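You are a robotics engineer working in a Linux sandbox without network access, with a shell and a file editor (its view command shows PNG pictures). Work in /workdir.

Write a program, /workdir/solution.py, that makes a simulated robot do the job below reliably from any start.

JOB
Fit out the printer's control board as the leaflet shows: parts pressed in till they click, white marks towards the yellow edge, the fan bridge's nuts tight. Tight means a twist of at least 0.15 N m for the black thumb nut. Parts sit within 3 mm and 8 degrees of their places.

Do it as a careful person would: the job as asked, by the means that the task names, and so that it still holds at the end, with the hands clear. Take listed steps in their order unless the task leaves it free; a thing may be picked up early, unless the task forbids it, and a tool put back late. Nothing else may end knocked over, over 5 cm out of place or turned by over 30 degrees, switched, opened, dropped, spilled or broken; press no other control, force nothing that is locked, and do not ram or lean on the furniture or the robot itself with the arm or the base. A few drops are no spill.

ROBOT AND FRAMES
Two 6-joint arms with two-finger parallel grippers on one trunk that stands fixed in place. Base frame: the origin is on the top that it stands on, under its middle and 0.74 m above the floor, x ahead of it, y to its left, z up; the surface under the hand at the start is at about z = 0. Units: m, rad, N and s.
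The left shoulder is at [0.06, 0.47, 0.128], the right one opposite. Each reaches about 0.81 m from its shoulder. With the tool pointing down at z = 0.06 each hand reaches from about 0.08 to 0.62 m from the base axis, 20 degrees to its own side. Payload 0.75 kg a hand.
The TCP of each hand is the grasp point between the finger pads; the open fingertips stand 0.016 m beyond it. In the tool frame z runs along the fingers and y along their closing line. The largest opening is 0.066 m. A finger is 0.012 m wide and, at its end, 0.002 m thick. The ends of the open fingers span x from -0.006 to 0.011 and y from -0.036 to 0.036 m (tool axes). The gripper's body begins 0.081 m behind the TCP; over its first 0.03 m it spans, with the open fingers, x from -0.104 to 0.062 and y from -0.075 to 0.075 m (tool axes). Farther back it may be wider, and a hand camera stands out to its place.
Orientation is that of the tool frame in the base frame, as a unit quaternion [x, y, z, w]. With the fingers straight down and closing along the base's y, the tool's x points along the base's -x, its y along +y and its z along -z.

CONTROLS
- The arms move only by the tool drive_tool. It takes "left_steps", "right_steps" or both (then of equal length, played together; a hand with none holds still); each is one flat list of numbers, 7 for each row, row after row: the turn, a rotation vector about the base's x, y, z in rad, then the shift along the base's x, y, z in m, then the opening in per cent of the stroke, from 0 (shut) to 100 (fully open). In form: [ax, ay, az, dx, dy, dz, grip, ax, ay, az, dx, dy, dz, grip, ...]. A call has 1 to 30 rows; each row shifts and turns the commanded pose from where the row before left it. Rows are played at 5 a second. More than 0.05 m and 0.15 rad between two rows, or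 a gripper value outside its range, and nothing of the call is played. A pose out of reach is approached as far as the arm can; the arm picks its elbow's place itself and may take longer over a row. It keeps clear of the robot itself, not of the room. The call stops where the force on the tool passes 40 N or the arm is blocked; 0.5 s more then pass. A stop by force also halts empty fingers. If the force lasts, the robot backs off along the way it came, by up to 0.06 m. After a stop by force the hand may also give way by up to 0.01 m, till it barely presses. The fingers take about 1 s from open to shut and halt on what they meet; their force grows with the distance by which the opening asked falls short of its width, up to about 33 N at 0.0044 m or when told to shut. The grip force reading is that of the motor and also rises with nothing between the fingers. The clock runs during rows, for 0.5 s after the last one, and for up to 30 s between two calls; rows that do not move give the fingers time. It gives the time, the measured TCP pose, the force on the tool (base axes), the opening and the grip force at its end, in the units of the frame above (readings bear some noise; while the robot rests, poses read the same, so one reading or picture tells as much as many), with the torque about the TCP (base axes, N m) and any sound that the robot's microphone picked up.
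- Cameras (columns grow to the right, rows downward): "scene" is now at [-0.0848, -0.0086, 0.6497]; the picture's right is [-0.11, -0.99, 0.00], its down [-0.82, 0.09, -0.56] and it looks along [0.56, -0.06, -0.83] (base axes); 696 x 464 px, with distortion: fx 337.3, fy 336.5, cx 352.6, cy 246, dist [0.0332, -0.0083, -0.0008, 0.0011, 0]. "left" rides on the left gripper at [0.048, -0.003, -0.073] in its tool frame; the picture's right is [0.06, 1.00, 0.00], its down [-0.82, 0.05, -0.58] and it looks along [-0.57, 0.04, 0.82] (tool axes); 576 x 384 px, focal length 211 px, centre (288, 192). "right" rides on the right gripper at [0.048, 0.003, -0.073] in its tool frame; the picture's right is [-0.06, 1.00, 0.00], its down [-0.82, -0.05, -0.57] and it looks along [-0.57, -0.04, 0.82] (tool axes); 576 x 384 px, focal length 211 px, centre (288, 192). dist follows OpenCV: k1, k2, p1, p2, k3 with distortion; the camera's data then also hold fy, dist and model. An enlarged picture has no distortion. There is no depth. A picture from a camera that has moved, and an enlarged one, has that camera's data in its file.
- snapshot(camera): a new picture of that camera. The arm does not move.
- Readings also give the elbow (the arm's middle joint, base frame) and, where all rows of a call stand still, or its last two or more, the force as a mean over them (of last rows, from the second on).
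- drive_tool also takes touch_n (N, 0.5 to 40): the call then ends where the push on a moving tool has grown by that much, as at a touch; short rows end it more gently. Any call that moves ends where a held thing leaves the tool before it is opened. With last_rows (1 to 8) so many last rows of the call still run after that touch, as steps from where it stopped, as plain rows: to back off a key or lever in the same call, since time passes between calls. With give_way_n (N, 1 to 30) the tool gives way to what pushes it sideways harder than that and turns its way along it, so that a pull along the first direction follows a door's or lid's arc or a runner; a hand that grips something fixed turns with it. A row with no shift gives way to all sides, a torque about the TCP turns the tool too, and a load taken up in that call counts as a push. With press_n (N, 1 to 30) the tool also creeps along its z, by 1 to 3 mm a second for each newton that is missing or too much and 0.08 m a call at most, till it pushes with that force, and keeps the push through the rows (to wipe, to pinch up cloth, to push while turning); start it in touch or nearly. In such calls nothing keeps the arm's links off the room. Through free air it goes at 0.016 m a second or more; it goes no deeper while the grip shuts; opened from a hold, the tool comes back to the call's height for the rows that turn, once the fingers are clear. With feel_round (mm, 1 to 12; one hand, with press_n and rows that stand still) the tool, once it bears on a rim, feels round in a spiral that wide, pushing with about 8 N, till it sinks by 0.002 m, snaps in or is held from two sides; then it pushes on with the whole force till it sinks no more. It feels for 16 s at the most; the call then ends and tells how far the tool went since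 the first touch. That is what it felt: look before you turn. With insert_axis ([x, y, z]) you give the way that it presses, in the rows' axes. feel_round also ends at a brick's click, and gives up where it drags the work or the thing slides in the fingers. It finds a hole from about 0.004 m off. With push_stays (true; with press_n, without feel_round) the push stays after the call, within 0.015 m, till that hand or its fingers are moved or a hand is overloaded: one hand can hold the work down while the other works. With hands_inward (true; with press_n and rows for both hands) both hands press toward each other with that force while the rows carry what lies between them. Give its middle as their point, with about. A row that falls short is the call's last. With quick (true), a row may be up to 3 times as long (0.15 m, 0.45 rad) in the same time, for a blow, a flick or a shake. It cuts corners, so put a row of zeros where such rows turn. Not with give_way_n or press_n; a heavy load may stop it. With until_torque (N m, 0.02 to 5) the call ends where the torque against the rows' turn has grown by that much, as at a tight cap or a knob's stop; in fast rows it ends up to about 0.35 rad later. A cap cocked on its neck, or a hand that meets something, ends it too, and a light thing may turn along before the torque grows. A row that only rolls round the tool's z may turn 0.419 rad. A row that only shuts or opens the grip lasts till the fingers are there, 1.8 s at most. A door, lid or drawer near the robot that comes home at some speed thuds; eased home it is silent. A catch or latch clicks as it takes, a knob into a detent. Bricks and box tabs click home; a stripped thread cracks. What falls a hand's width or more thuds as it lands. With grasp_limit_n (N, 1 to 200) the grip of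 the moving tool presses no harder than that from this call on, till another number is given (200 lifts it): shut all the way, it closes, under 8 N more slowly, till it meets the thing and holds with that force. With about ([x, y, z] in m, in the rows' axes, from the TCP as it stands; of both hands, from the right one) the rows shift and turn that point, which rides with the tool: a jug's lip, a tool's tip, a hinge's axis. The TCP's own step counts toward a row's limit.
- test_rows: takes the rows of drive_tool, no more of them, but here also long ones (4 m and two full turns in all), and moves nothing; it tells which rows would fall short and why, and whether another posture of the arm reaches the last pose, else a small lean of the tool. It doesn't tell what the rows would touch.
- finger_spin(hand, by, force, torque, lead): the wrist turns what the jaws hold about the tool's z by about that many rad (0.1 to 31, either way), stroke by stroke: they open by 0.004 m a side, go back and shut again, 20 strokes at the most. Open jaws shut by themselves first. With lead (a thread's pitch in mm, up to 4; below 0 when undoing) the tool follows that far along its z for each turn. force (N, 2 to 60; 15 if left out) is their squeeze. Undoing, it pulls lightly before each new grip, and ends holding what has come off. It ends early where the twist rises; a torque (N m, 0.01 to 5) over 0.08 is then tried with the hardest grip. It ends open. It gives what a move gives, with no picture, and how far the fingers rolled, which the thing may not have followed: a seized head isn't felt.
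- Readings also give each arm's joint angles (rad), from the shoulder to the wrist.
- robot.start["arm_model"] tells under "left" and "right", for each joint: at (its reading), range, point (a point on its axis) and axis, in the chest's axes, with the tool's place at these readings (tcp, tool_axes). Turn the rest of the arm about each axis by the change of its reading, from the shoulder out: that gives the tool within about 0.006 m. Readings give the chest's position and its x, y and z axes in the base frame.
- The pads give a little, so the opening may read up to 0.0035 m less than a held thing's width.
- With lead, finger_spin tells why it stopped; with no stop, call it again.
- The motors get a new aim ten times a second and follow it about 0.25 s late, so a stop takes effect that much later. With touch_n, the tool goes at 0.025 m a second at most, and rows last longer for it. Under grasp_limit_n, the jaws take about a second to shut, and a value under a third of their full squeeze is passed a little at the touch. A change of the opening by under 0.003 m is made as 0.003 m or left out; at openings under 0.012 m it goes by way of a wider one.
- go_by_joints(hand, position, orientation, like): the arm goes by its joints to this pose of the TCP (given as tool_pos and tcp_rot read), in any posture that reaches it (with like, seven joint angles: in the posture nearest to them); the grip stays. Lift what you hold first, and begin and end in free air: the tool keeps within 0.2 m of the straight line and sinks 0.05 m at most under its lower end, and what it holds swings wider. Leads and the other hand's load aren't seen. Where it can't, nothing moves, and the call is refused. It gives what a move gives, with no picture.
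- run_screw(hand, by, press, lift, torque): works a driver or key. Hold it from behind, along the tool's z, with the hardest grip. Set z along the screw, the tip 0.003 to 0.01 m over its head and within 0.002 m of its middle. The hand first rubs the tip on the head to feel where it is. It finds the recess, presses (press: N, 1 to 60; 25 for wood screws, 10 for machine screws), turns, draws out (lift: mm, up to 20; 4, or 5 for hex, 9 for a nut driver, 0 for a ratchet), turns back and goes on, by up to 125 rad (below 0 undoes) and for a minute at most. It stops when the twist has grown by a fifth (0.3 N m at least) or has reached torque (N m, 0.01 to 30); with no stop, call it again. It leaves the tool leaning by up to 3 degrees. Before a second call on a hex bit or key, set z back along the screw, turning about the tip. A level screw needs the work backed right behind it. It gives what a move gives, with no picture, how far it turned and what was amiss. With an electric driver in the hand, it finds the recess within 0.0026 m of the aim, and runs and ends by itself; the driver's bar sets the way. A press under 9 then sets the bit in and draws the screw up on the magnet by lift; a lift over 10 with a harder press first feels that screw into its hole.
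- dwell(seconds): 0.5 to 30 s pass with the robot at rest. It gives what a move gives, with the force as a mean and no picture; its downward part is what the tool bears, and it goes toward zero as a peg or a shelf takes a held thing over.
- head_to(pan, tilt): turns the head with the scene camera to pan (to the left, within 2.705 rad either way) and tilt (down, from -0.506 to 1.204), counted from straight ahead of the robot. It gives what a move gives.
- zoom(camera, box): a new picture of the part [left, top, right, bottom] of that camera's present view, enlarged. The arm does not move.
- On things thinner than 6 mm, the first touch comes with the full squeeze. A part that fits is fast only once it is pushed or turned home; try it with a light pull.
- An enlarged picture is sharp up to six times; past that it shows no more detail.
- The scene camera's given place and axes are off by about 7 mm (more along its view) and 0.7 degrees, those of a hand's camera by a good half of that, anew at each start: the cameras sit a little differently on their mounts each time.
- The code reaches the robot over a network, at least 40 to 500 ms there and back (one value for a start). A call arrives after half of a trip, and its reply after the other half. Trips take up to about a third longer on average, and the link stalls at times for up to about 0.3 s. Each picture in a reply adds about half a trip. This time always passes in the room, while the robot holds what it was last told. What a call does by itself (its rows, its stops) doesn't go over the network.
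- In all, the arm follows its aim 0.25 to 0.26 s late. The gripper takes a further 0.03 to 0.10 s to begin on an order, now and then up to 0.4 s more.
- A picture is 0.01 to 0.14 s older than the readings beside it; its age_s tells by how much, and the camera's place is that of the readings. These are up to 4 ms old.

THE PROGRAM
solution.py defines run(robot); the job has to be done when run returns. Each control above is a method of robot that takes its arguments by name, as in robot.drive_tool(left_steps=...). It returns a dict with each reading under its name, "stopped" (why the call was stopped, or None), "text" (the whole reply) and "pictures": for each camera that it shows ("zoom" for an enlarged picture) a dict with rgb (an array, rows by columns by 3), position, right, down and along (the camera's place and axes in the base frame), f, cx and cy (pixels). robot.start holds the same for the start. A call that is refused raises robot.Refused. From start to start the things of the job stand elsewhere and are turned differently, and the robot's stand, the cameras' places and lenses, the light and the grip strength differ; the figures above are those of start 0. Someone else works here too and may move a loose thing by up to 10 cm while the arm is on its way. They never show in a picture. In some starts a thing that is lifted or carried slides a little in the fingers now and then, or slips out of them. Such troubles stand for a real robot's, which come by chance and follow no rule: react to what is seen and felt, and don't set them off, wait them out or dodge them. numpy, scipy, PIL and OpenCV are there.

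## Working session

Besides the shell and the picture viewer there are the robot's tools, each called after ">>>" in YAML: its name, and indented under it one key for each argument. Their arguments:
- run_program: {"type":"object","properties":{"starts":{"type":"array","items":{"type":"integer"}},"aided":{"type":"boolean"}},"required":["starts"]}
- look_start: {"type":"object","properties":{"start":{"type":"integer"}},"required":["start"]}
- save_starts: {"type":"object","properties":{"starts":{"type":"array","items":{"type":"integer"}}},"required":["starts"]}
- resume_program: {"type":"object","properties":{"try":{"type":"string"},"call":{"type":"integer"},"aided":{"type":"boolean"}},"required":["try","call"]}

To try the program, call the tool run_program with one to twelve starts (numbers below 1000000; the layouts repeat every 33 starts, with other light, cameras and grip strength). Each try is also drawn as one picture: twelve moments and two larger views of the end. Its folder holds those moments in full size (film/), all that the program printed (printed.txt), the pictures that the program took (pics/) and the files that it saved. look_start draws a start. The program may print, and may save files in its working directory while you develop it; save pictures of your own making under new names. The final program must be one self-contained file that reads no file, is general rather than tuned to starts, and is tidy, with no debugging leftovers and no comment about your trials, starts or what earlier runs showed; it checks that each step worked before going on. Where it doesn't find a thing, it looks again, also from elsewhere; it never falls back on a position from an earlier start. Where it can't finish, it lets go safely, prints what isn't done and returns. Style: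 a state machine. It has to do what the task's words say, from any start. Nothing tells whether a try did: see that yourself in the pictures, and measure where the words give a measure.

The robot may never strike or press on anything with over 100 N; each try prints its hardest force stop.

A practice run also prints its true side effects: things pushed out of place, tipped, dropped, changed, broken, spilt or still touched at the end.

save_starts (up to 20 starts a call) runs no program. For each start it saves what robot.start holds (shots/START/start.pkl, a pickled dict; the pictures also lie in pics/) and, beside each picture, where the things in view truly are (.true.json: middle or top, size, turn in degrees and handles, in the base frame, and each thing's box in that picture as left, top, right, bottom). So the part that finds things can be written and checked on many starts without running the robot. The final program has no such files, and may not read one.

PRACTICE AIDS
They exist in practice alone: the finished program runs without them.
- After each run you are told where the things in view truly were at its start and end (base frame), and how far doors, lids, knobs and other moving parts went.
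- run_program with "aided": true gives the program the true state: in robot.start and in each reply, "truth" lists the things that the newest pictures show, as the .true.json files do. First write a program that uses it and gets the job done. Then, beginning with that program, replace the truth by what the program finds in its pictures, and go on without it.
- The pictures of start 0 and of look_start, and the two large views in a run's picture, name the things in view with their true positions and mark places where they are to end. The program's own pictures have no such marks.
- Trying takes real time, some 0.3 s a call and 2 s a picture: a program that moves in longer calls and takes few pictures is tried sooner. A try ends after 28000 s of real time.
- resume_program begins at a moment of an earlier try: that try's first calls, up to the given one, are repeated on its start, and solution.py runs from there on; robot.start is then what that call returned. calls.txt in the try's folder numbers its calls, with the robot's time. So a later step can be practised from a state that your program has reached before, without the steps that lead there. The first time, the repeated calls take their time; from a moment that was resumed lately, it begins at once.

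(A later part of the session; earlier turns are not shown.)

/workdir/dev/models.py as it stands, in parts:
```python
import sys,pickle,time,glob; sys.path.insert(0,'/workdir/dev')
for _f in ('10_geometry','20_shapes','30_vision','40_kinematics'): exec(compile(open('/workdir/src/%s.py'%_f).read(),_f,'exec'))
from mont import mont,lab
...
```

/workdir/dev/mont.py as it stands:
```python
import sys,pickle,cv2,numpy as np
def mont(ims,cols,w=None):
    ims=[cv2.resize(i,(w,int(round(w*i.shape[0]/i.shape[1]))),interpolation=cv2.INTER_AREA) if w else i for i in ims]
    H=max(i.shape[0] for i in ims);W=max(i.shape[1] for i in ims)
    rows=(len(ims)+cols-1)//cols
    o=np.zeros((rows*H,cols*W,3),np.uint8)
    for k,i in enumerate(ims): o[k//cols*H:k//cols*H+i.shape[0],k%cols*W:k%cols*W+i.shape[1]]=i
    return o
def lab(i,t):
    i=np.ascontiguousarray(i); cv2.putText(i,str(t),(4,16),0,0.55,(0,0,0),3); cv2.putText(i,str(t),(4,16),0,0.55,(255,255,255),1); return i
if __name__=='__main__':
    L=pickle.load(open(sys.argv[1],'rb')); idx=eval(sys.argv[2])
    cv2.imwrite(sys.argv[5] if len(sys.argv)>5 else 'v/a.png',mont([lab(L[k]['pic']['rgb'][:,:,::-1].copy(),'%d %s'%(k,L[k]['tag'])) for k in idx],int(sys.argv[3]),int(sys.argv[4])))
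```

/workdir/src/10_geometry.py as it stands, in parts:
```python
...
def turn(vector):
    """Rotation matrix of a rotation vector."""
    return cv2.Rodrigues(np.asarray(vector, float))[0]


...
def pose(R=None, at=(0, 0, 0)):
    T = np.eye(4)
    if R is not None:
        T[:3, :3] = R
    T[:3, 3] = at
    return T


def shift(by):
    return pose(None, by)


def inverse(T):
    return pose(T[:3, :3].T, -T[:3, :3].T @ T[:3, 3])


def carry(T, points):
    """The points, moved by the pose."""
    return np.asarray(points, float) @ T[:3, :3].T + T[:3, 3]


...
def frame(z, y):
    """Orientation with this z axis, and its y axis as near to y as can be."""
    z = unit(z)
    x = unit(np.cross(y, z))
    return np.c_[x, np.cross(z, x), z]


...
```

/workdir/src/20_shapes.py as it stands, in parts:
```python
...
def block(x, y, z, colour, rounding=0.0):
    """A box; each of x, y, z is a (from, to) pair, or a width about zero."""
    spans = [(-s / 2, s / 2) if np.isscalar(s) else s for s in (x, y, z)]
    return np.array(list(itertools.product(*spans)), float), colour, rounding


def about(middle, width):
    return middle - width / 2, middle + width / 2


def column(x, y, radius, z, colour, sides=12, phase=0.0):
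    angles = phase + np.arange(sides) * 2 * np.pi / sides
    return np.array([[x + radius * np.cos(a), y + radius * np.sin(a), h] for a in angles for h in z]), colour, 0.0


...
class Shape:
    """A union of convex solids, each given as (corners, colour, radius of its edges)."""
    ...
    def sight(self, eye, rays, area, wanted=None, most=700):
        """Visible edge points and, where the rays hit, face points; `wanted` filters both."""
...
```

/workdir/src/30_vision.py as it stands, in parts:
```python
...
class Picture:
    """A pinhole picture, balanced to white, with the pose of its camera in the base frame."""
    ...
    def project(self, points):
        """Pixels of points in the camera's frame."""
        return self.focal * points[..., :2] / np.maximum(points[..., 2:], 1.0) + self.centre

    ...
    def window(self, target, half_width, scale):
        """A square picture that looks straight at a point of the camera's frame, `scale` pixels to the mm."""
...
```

View /workdir/v/a.png

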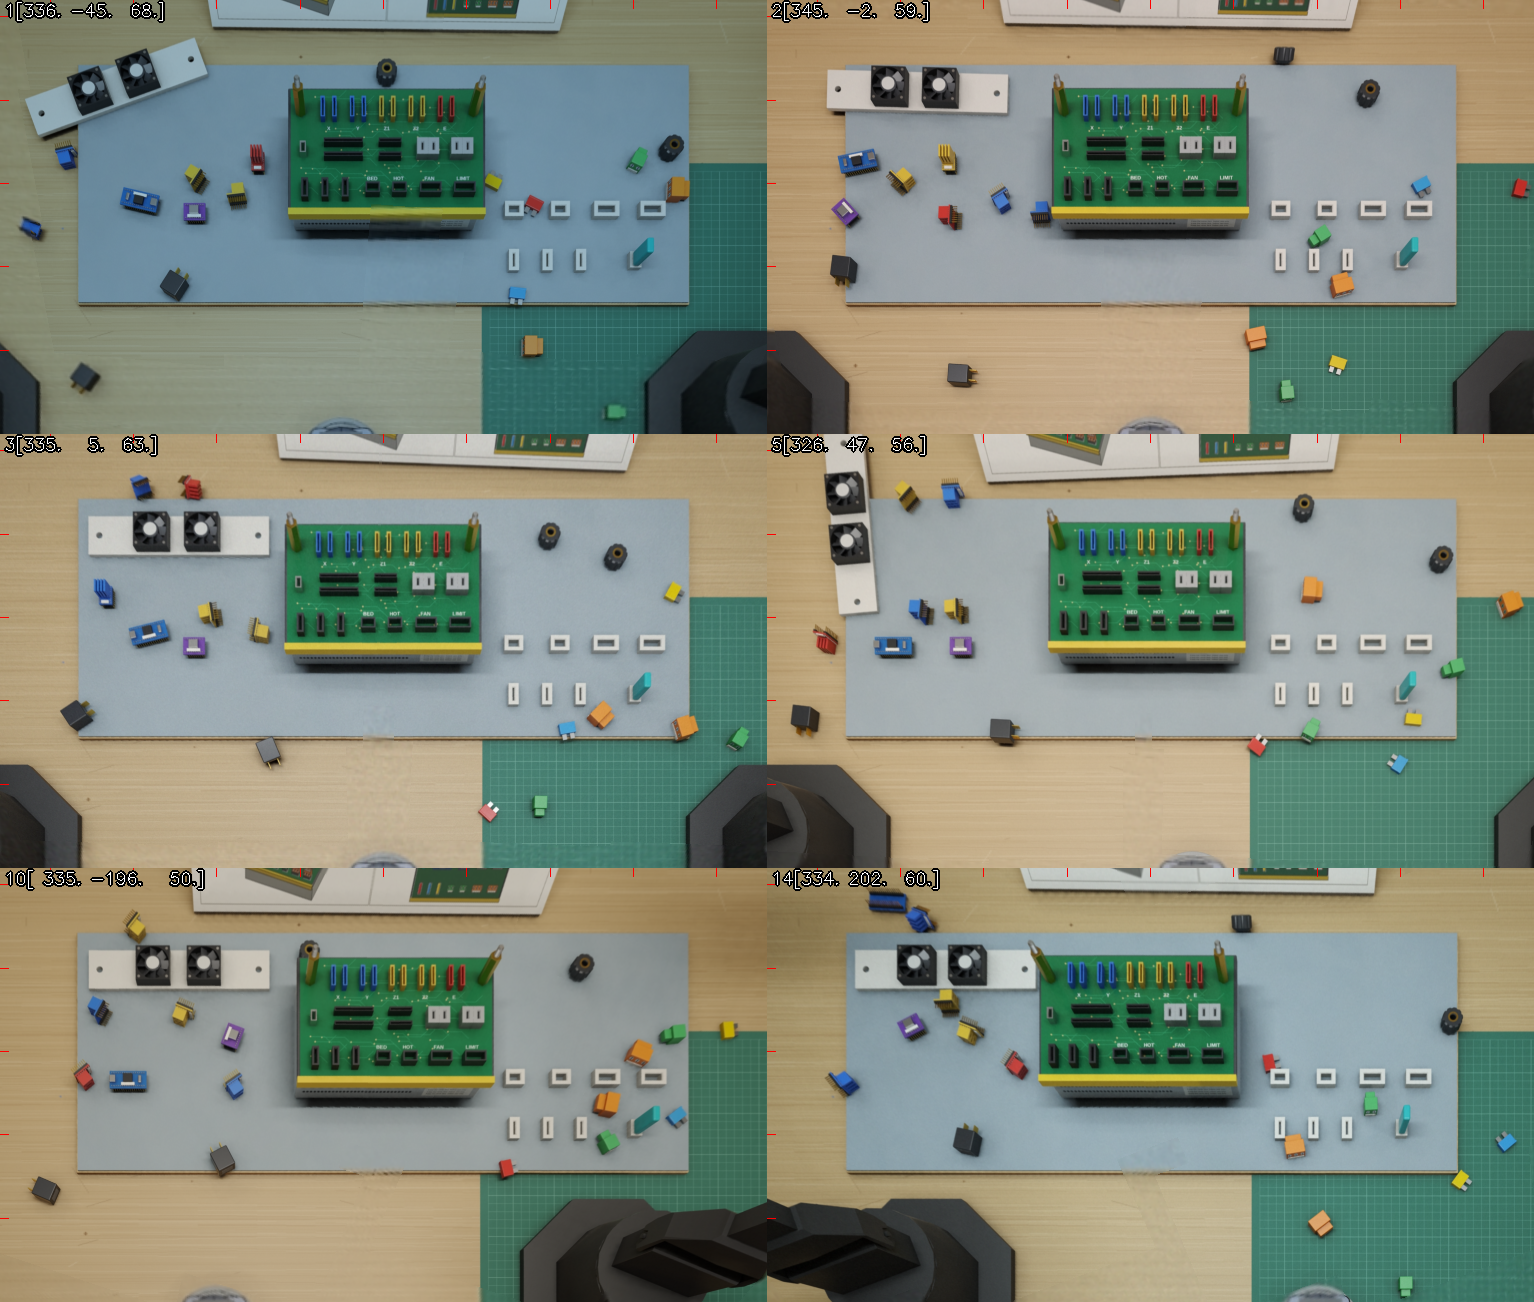

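```bash
cd /workdir; df -h /workdir | tail -1; du -sh runs; ls runs/009_start0/pics | head -8
cat > src/35_things.py <<'EOF'
# ---------------------------------------------------------------------------------------------
# The things of the job, as the leaflet shows them
# ---------------------------------------------------------------------------------------------
# The board's frame has its origin in the middle of its top, x away from the yellow edge and y to the left.
# A part's frame is parallel to that when the part is fitted, with its origin on the socket's mouth.

HALF_TURN = pose(turn(np.pi * Z))


@dataclass
class Grip:
    """Two parallel faces to pinch: the closing axis, and the box between them."""
    axis: int
    low: tuple
    high: tuple
    cost: float = 0.0


@dataclass(eq=False)
class Kind:
    name: str
    colour: str
    shape: Shape        # how it looks
    body: Shape         # the room that it takes
    grips: list
    symmetry: list
    top: tuple = None   # where a fingertip presses it home

    @property
    def stem(self):
        """How far it reaches into its socket."""
        return -self.shape.low[2]


def header(axis, count, apart):
    """Two rows of pins along the x or y axis, each in a black strip."""
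    def oriented(along, across, z, colour):
        return block(*((along, across) if axis == 0 else (across, along)), z, colour)

    solids = []
    for row in (-apart / 2, apart / 2):
        solids.append(oriented(2.54 * count - 0.05, about(row, 2.4), (0, 2.4), "black"))
        solids += [oriented(about(2.54 * (k - (count - 1) / 2), 0.64), about(row, 0.64), (-6.05, 0), "gold")
                   for k in range(count)]
    return solids


def driver(colour):
    card, sink = block(21.45, 15.45, (2.4, 4.1), colour, 0.3), (-4.15, 9.75)
    looks = [card, block(sink, 12.9, (4.1, 6.5), colour), block((-10, -6.6), 8.8, (4.1, 5.25), "white")]
    looks += [block(sink, about(3.567 * (k - 1.5), 2.2), (6.5, 16.9), colour) for k in range(4)]
    body = [block(21.45, 15.45, (0, 4.1), colour), block(sink, 12.9, (4.1, 16.9), colour),
            block(18.5, 13.4, (-6.05, 0), colour)]
    grips = [Grip(1, (-4.15, -6.45, 7), (9.75, 6.45, 16.9)), Grip(0, (-4.15, -6.45, 7), (9.75, 6.45, 16.9), 0.3),
             Grip(0, (-10.7, -7.7, 0.5), (10.7, 7.7, 4.1), 0.2), Grip(1, (-10.7, -7.7, 0.5), (10.7, 7.7, 4.1), 0.2)]
    return Kind(f"{colour} driver", colour, Shape(looks + header(0, 8, 12.7), 0.8), Shape(body, 2), grips,
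                [np.eye(4)], (1, 0, 16.9))


def module(name, colour, length, pins, fittings):
    looks = [block(20.6, length, (2.4, 4), colour, 0.3), block((-7.2, -3.8), 16, (4, 5.5), "white")]
    body = [block(20.6, length, (0, 4), colour), block(12, 11, (4, 7), colour),
            block(15.9, 2.54 * pins - 1.9, (-6.05, 0), colour)]
    box = (-10.3, -length / 2, 0.5), (10.3, length / 2, 4)
    return Kind(name, colour, Shape(looks + fittings + header(1, pins, 15.24), 0.8), Shape(body, 2),
                [Grip(0, *box), Grip(1, *box, 0.2)], [np.eye(4)], (0, 0, 7))


def relay():
    case = block(16, 22, (0, 24), "black", 0.9)
    blades = [block(7, about(y, 1), (-8.3, 0), "gold") for y in (-6.1, 6.1)]
    box = (-8, -11, 0), (8, 11, 24)
    return Kind("relay", "black", Shape([case] + blades, 0.8), Shape([case, block(7, 13.2, (-8.3, 0), "gold")], 2),
                [Grip(0, *box), Grip(1, *box)], [np.eye(4), HALF_TURN], (0, 0, 24))


def fuse(name, colour):
    looks = [block(18.5, 4.5, (0, 10.8), colour, 0.5), block(19, 5.2, (10.8, 12.3), colour, 0.4)]
    looks += [block(about(x, 5.1), 0.7, (-6.5, 0), "metal") for x in (-4.6, 4.6)]
    body = [block(18.5, 4.5, (0, 12.3), colour), block(14.3, 0.7, (-6.5, 0), colour)]
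    box = (-9.25, -2.25, 0), (9.25, 2.25, 12.3)
    return Kind(f"{name} fuse", colour, Shape(looks, 0.8), Shape(body, 2), [Grip(0, *box), Grip(1, *box)],
                [np.eye(4), HALF_TURN], (0, 0, 12.3))


def terminal_block(colour, ways):
    width = 7.6 * ways - 0.2
    body = [block(12.8, width, (0, 14.9), colour, 0.6), block(6.9, width - 4, (-8, 0), colour, 0.5)]
    looks = [block((-6.3, -3.9), width - 2.6, (14.9, 16), "white")]
    looks += [column(2, 7.6 * (k - (ways - 1) / 2), 2.4, (14.8, 15), "metal", 10) for k in range(ways)]
    box = (-6.4, -width / 2, 0), (6.4, width / 2, 14.9)
    return Kind(f"{colour} terminal block", colour, Shape(body + looks, 0.8), Shape(body, 2),
                [Grip(0, *box), Grip(1, *box)], [np.eye(4)], (0, 0, 14.9))


DRIVERS = {colour: driver(colour) for colour in ("blue", "gold", "red")}
PROCESSOR = module("processor", "blue", 43.6, 16, [block(11.8, 10.8, (4, 7.05), "black"),
                                                   block(8.4, (14.5, 21.3), (4, 7.05), "metal", 0.3),
                                                   block(8.6, about(-14, 3.5), (4, 6.1), "metal", 0.5)])
WIRELESS = module("wireless module", "purple", 25.8, 9, [block(12, 11, (4, 7), "metal", 0.3)])
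RELAY = relay()
FUSES = [fuse("red", "red"), fuse("blue", "blue"), fuse("yellow", "gold")]
GREEN_BLOCK, ORANGE_BLOCK = terminal_block("green", 2), terminal_block("orange", 3)

BOARD_HEIGHT = 60.0
POSTS = [np.array([44.0, y, 33.0]) for y in (95, -95)]


def board_shapes():
    """The board as it looks, and the room that it takes on its power supply."""
    def socket(x, y, depth, width, height, colour):
        return block(about(x, depth), about(y, width), (0, height), colour)

    sockets = [socket(44, 32 * k + row, 22.24, 4.85, 8.34, colour) for row in (-6.35, 6.35)
               for k, colour in zip(range(2, -3, -1), ("blue", "blue", "gold", "gold", "red"))]
    sockets += [socket(row, y, 4.75, length, 7.91, "black") for row in (-7.6, 7.6) for y, length in ((48, 42.35), (-3, 24.58))]
    sockets += [socket(0, y, 18, 24, 9.67, "white") for y in (-44, -81)] + [socket(0, 92, 12.43, 6.7, 8.64, "metal")]
    sockets += [socket(-44, y, 20.82, 7.51, 8.59, "black") for y in (90, 68, 46)]
    sockets += [socket(-44, y, 11.48, width, 9.13, "black") for y, width in ((16, 15.74), (-13, 15.74), (-47, 23.34), (-84, 23.34))]
    posts = [solid for x, y, top in POSTS for solid in (column(x, y, 6, (0, top), "metal", 6),
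                                                        column(x, y, 2.96, (top, 45), "metal", 16))]
    plate = [block((-61.1, 69.7), 211.8, (-2.5, 0), "board"), block((-61.1, 71.5), 217.6, (-5, -2.49), "black"),
             block((-68.4, -61.1), 217.6, (-9.7, 0), "gold")]
    supply = block((-68.4, 71.5), 217.6, (-BOARD_HEIGHT, 0), "metal")
    return Shape(plate + sockets + posts, 2), Shape([supply] + sockets + posts, 3)


BOARD, BOARD_BODY = board_shapes()


# ---------------------------------------------------------------------------------------------
# The gripper
# ---------------------------------------------------------------------------------------------

TIP = np.array([3.2, 0.0, 16.0])  # middle of the fingertips, in the tool's frame
FULL_OPENING = 66.0


def finger(side):
    """One finger of the shut gripper, as two solids between sections (z, x from, x to, y from, y to)."""
    tip, waist = (16, -1.8, 8.2, 0, 1.6), (-24, -16.2, 16.7, 4.05, 18.8)
    rear = [waist, (-40, -22, 21, 5.6, 26), (-54, -27, 30, 7, 28), (-63, -24, 26, 7.9, 28)]
    return [(np.array([[x, side * y, z] for z, *span in sections for x in span[:2] for y in span[2:]], float), "black", 0.0)
            for sections in ([tip, waist], rear)]


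FINGERS = {side: Shape(finger(side), 2) for side in (-1, 1)}
PALM = Shape([block((-22, 24), 150, (-111, -80), "black"), block((-22, 24), 122, (-80, -63), "black"),
              block((22, 64), 22, (-92, -66), "black"), block((-112, -22), 50, (-150, -92), "black"),
              block((-30, 26), 72, (-200, -111), "black")], 8)


def finger_places(opening):
    """Both fingers with their poses in the tool's frame."""
    return [(shape, shift(side * opening / 2 * Y)) for side, shape in FINGERS.items()]
EOF
sed -i "s/'30_vision','40_kinematics')/'30_vision','35_things','40_kinematics')/" dev/models.py
cat > dev/lib.py <<'EOF'
import sys,pickle,time,glob,json; sys.path.insert(0,'/workdir/dev')
for _f in sorted(glob.glob('/workdir/src/*.py')): exec(compile(open(_f).read(),_f,'exec'))
from mont import mont,lab
np.set_printoptions(precision=2,suppress=True,linewidth=160)
def show(pic,scale=1,gamma=0.75): return cv2.resize((np.clip(pic.rgb[:,:,::-1]*0.85,0,1)**gamma*255).astype('u1'),None,fx=scale,fy=scale,interpolation=cv2.INTER_CUBIC)
def over(im,shape,pic,T,scale=1,colour=(255,255,0),size=10):
    s=shape.sight(inverse(T)[:3,3],np.array([[0,0,1.]]),1,None,3000); Pc=carry(T,s.edge)
    for u in (pic.project(Pc[Pc[:,2]>5])+.5)*scale-.5:
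        if np.abs(u).max()<5000: cv2.circle(im,tuple(int(x) for x in np.round(u*16)),size,colour,-1,cv2.LINE_AA,4)
    return im
def draw(shape,pic,T,scale=1): return over(show(pic,scale),shape,pic,T,scale)
def tool_of(r,h): return pose(Rotation.from_quat(r[h+'_tcp_rot']).as_matrix(),1000*np.array(r[h+'_tool_pos']))
EOF
python3 - <<'EOF'
exec(open('/workdir/dev/lib.py').read())
L=pickle.load(open('runs/009_start0/log.pkl','rb')); ims=[]
for k in (16,18,23,0,6,12):
    l=L[k]; P=Picture.of(l['pic'],200); T=inverse(P.camera)@tool_of(l['r'],'left')
    if l['cam']=='scene':
        T=inverse(P.camera)@shift([0,-11,-16])@tool_of(l['r'],'left')@shift([0,0,0])
        W,B=P.window(carry(T,[0,0,-70]),150,1.7); P=W; T=inverse(B)@T
    im=show(P)
    for sh,pl in finger_places(l['r']['left_opening']*1000)+[(PALM,np.eye(4))]: over(im,Shape(sh.solids,2),P,T@pl)
    ims.append(cv2.resize(im,(511,int(511*im.shape[0]/im.shape[1]))))
cv2.imwrite('v/a.png',mont(ims,3)[:860])
EOF
```

```text
/dev/vda        252G  2.4G   79G   3% /
439M	runs
000_left.json
000_left.png
000_right.json
000_right.png
000_scene.json
000_scene.png
005_left.json
005_left.png
```

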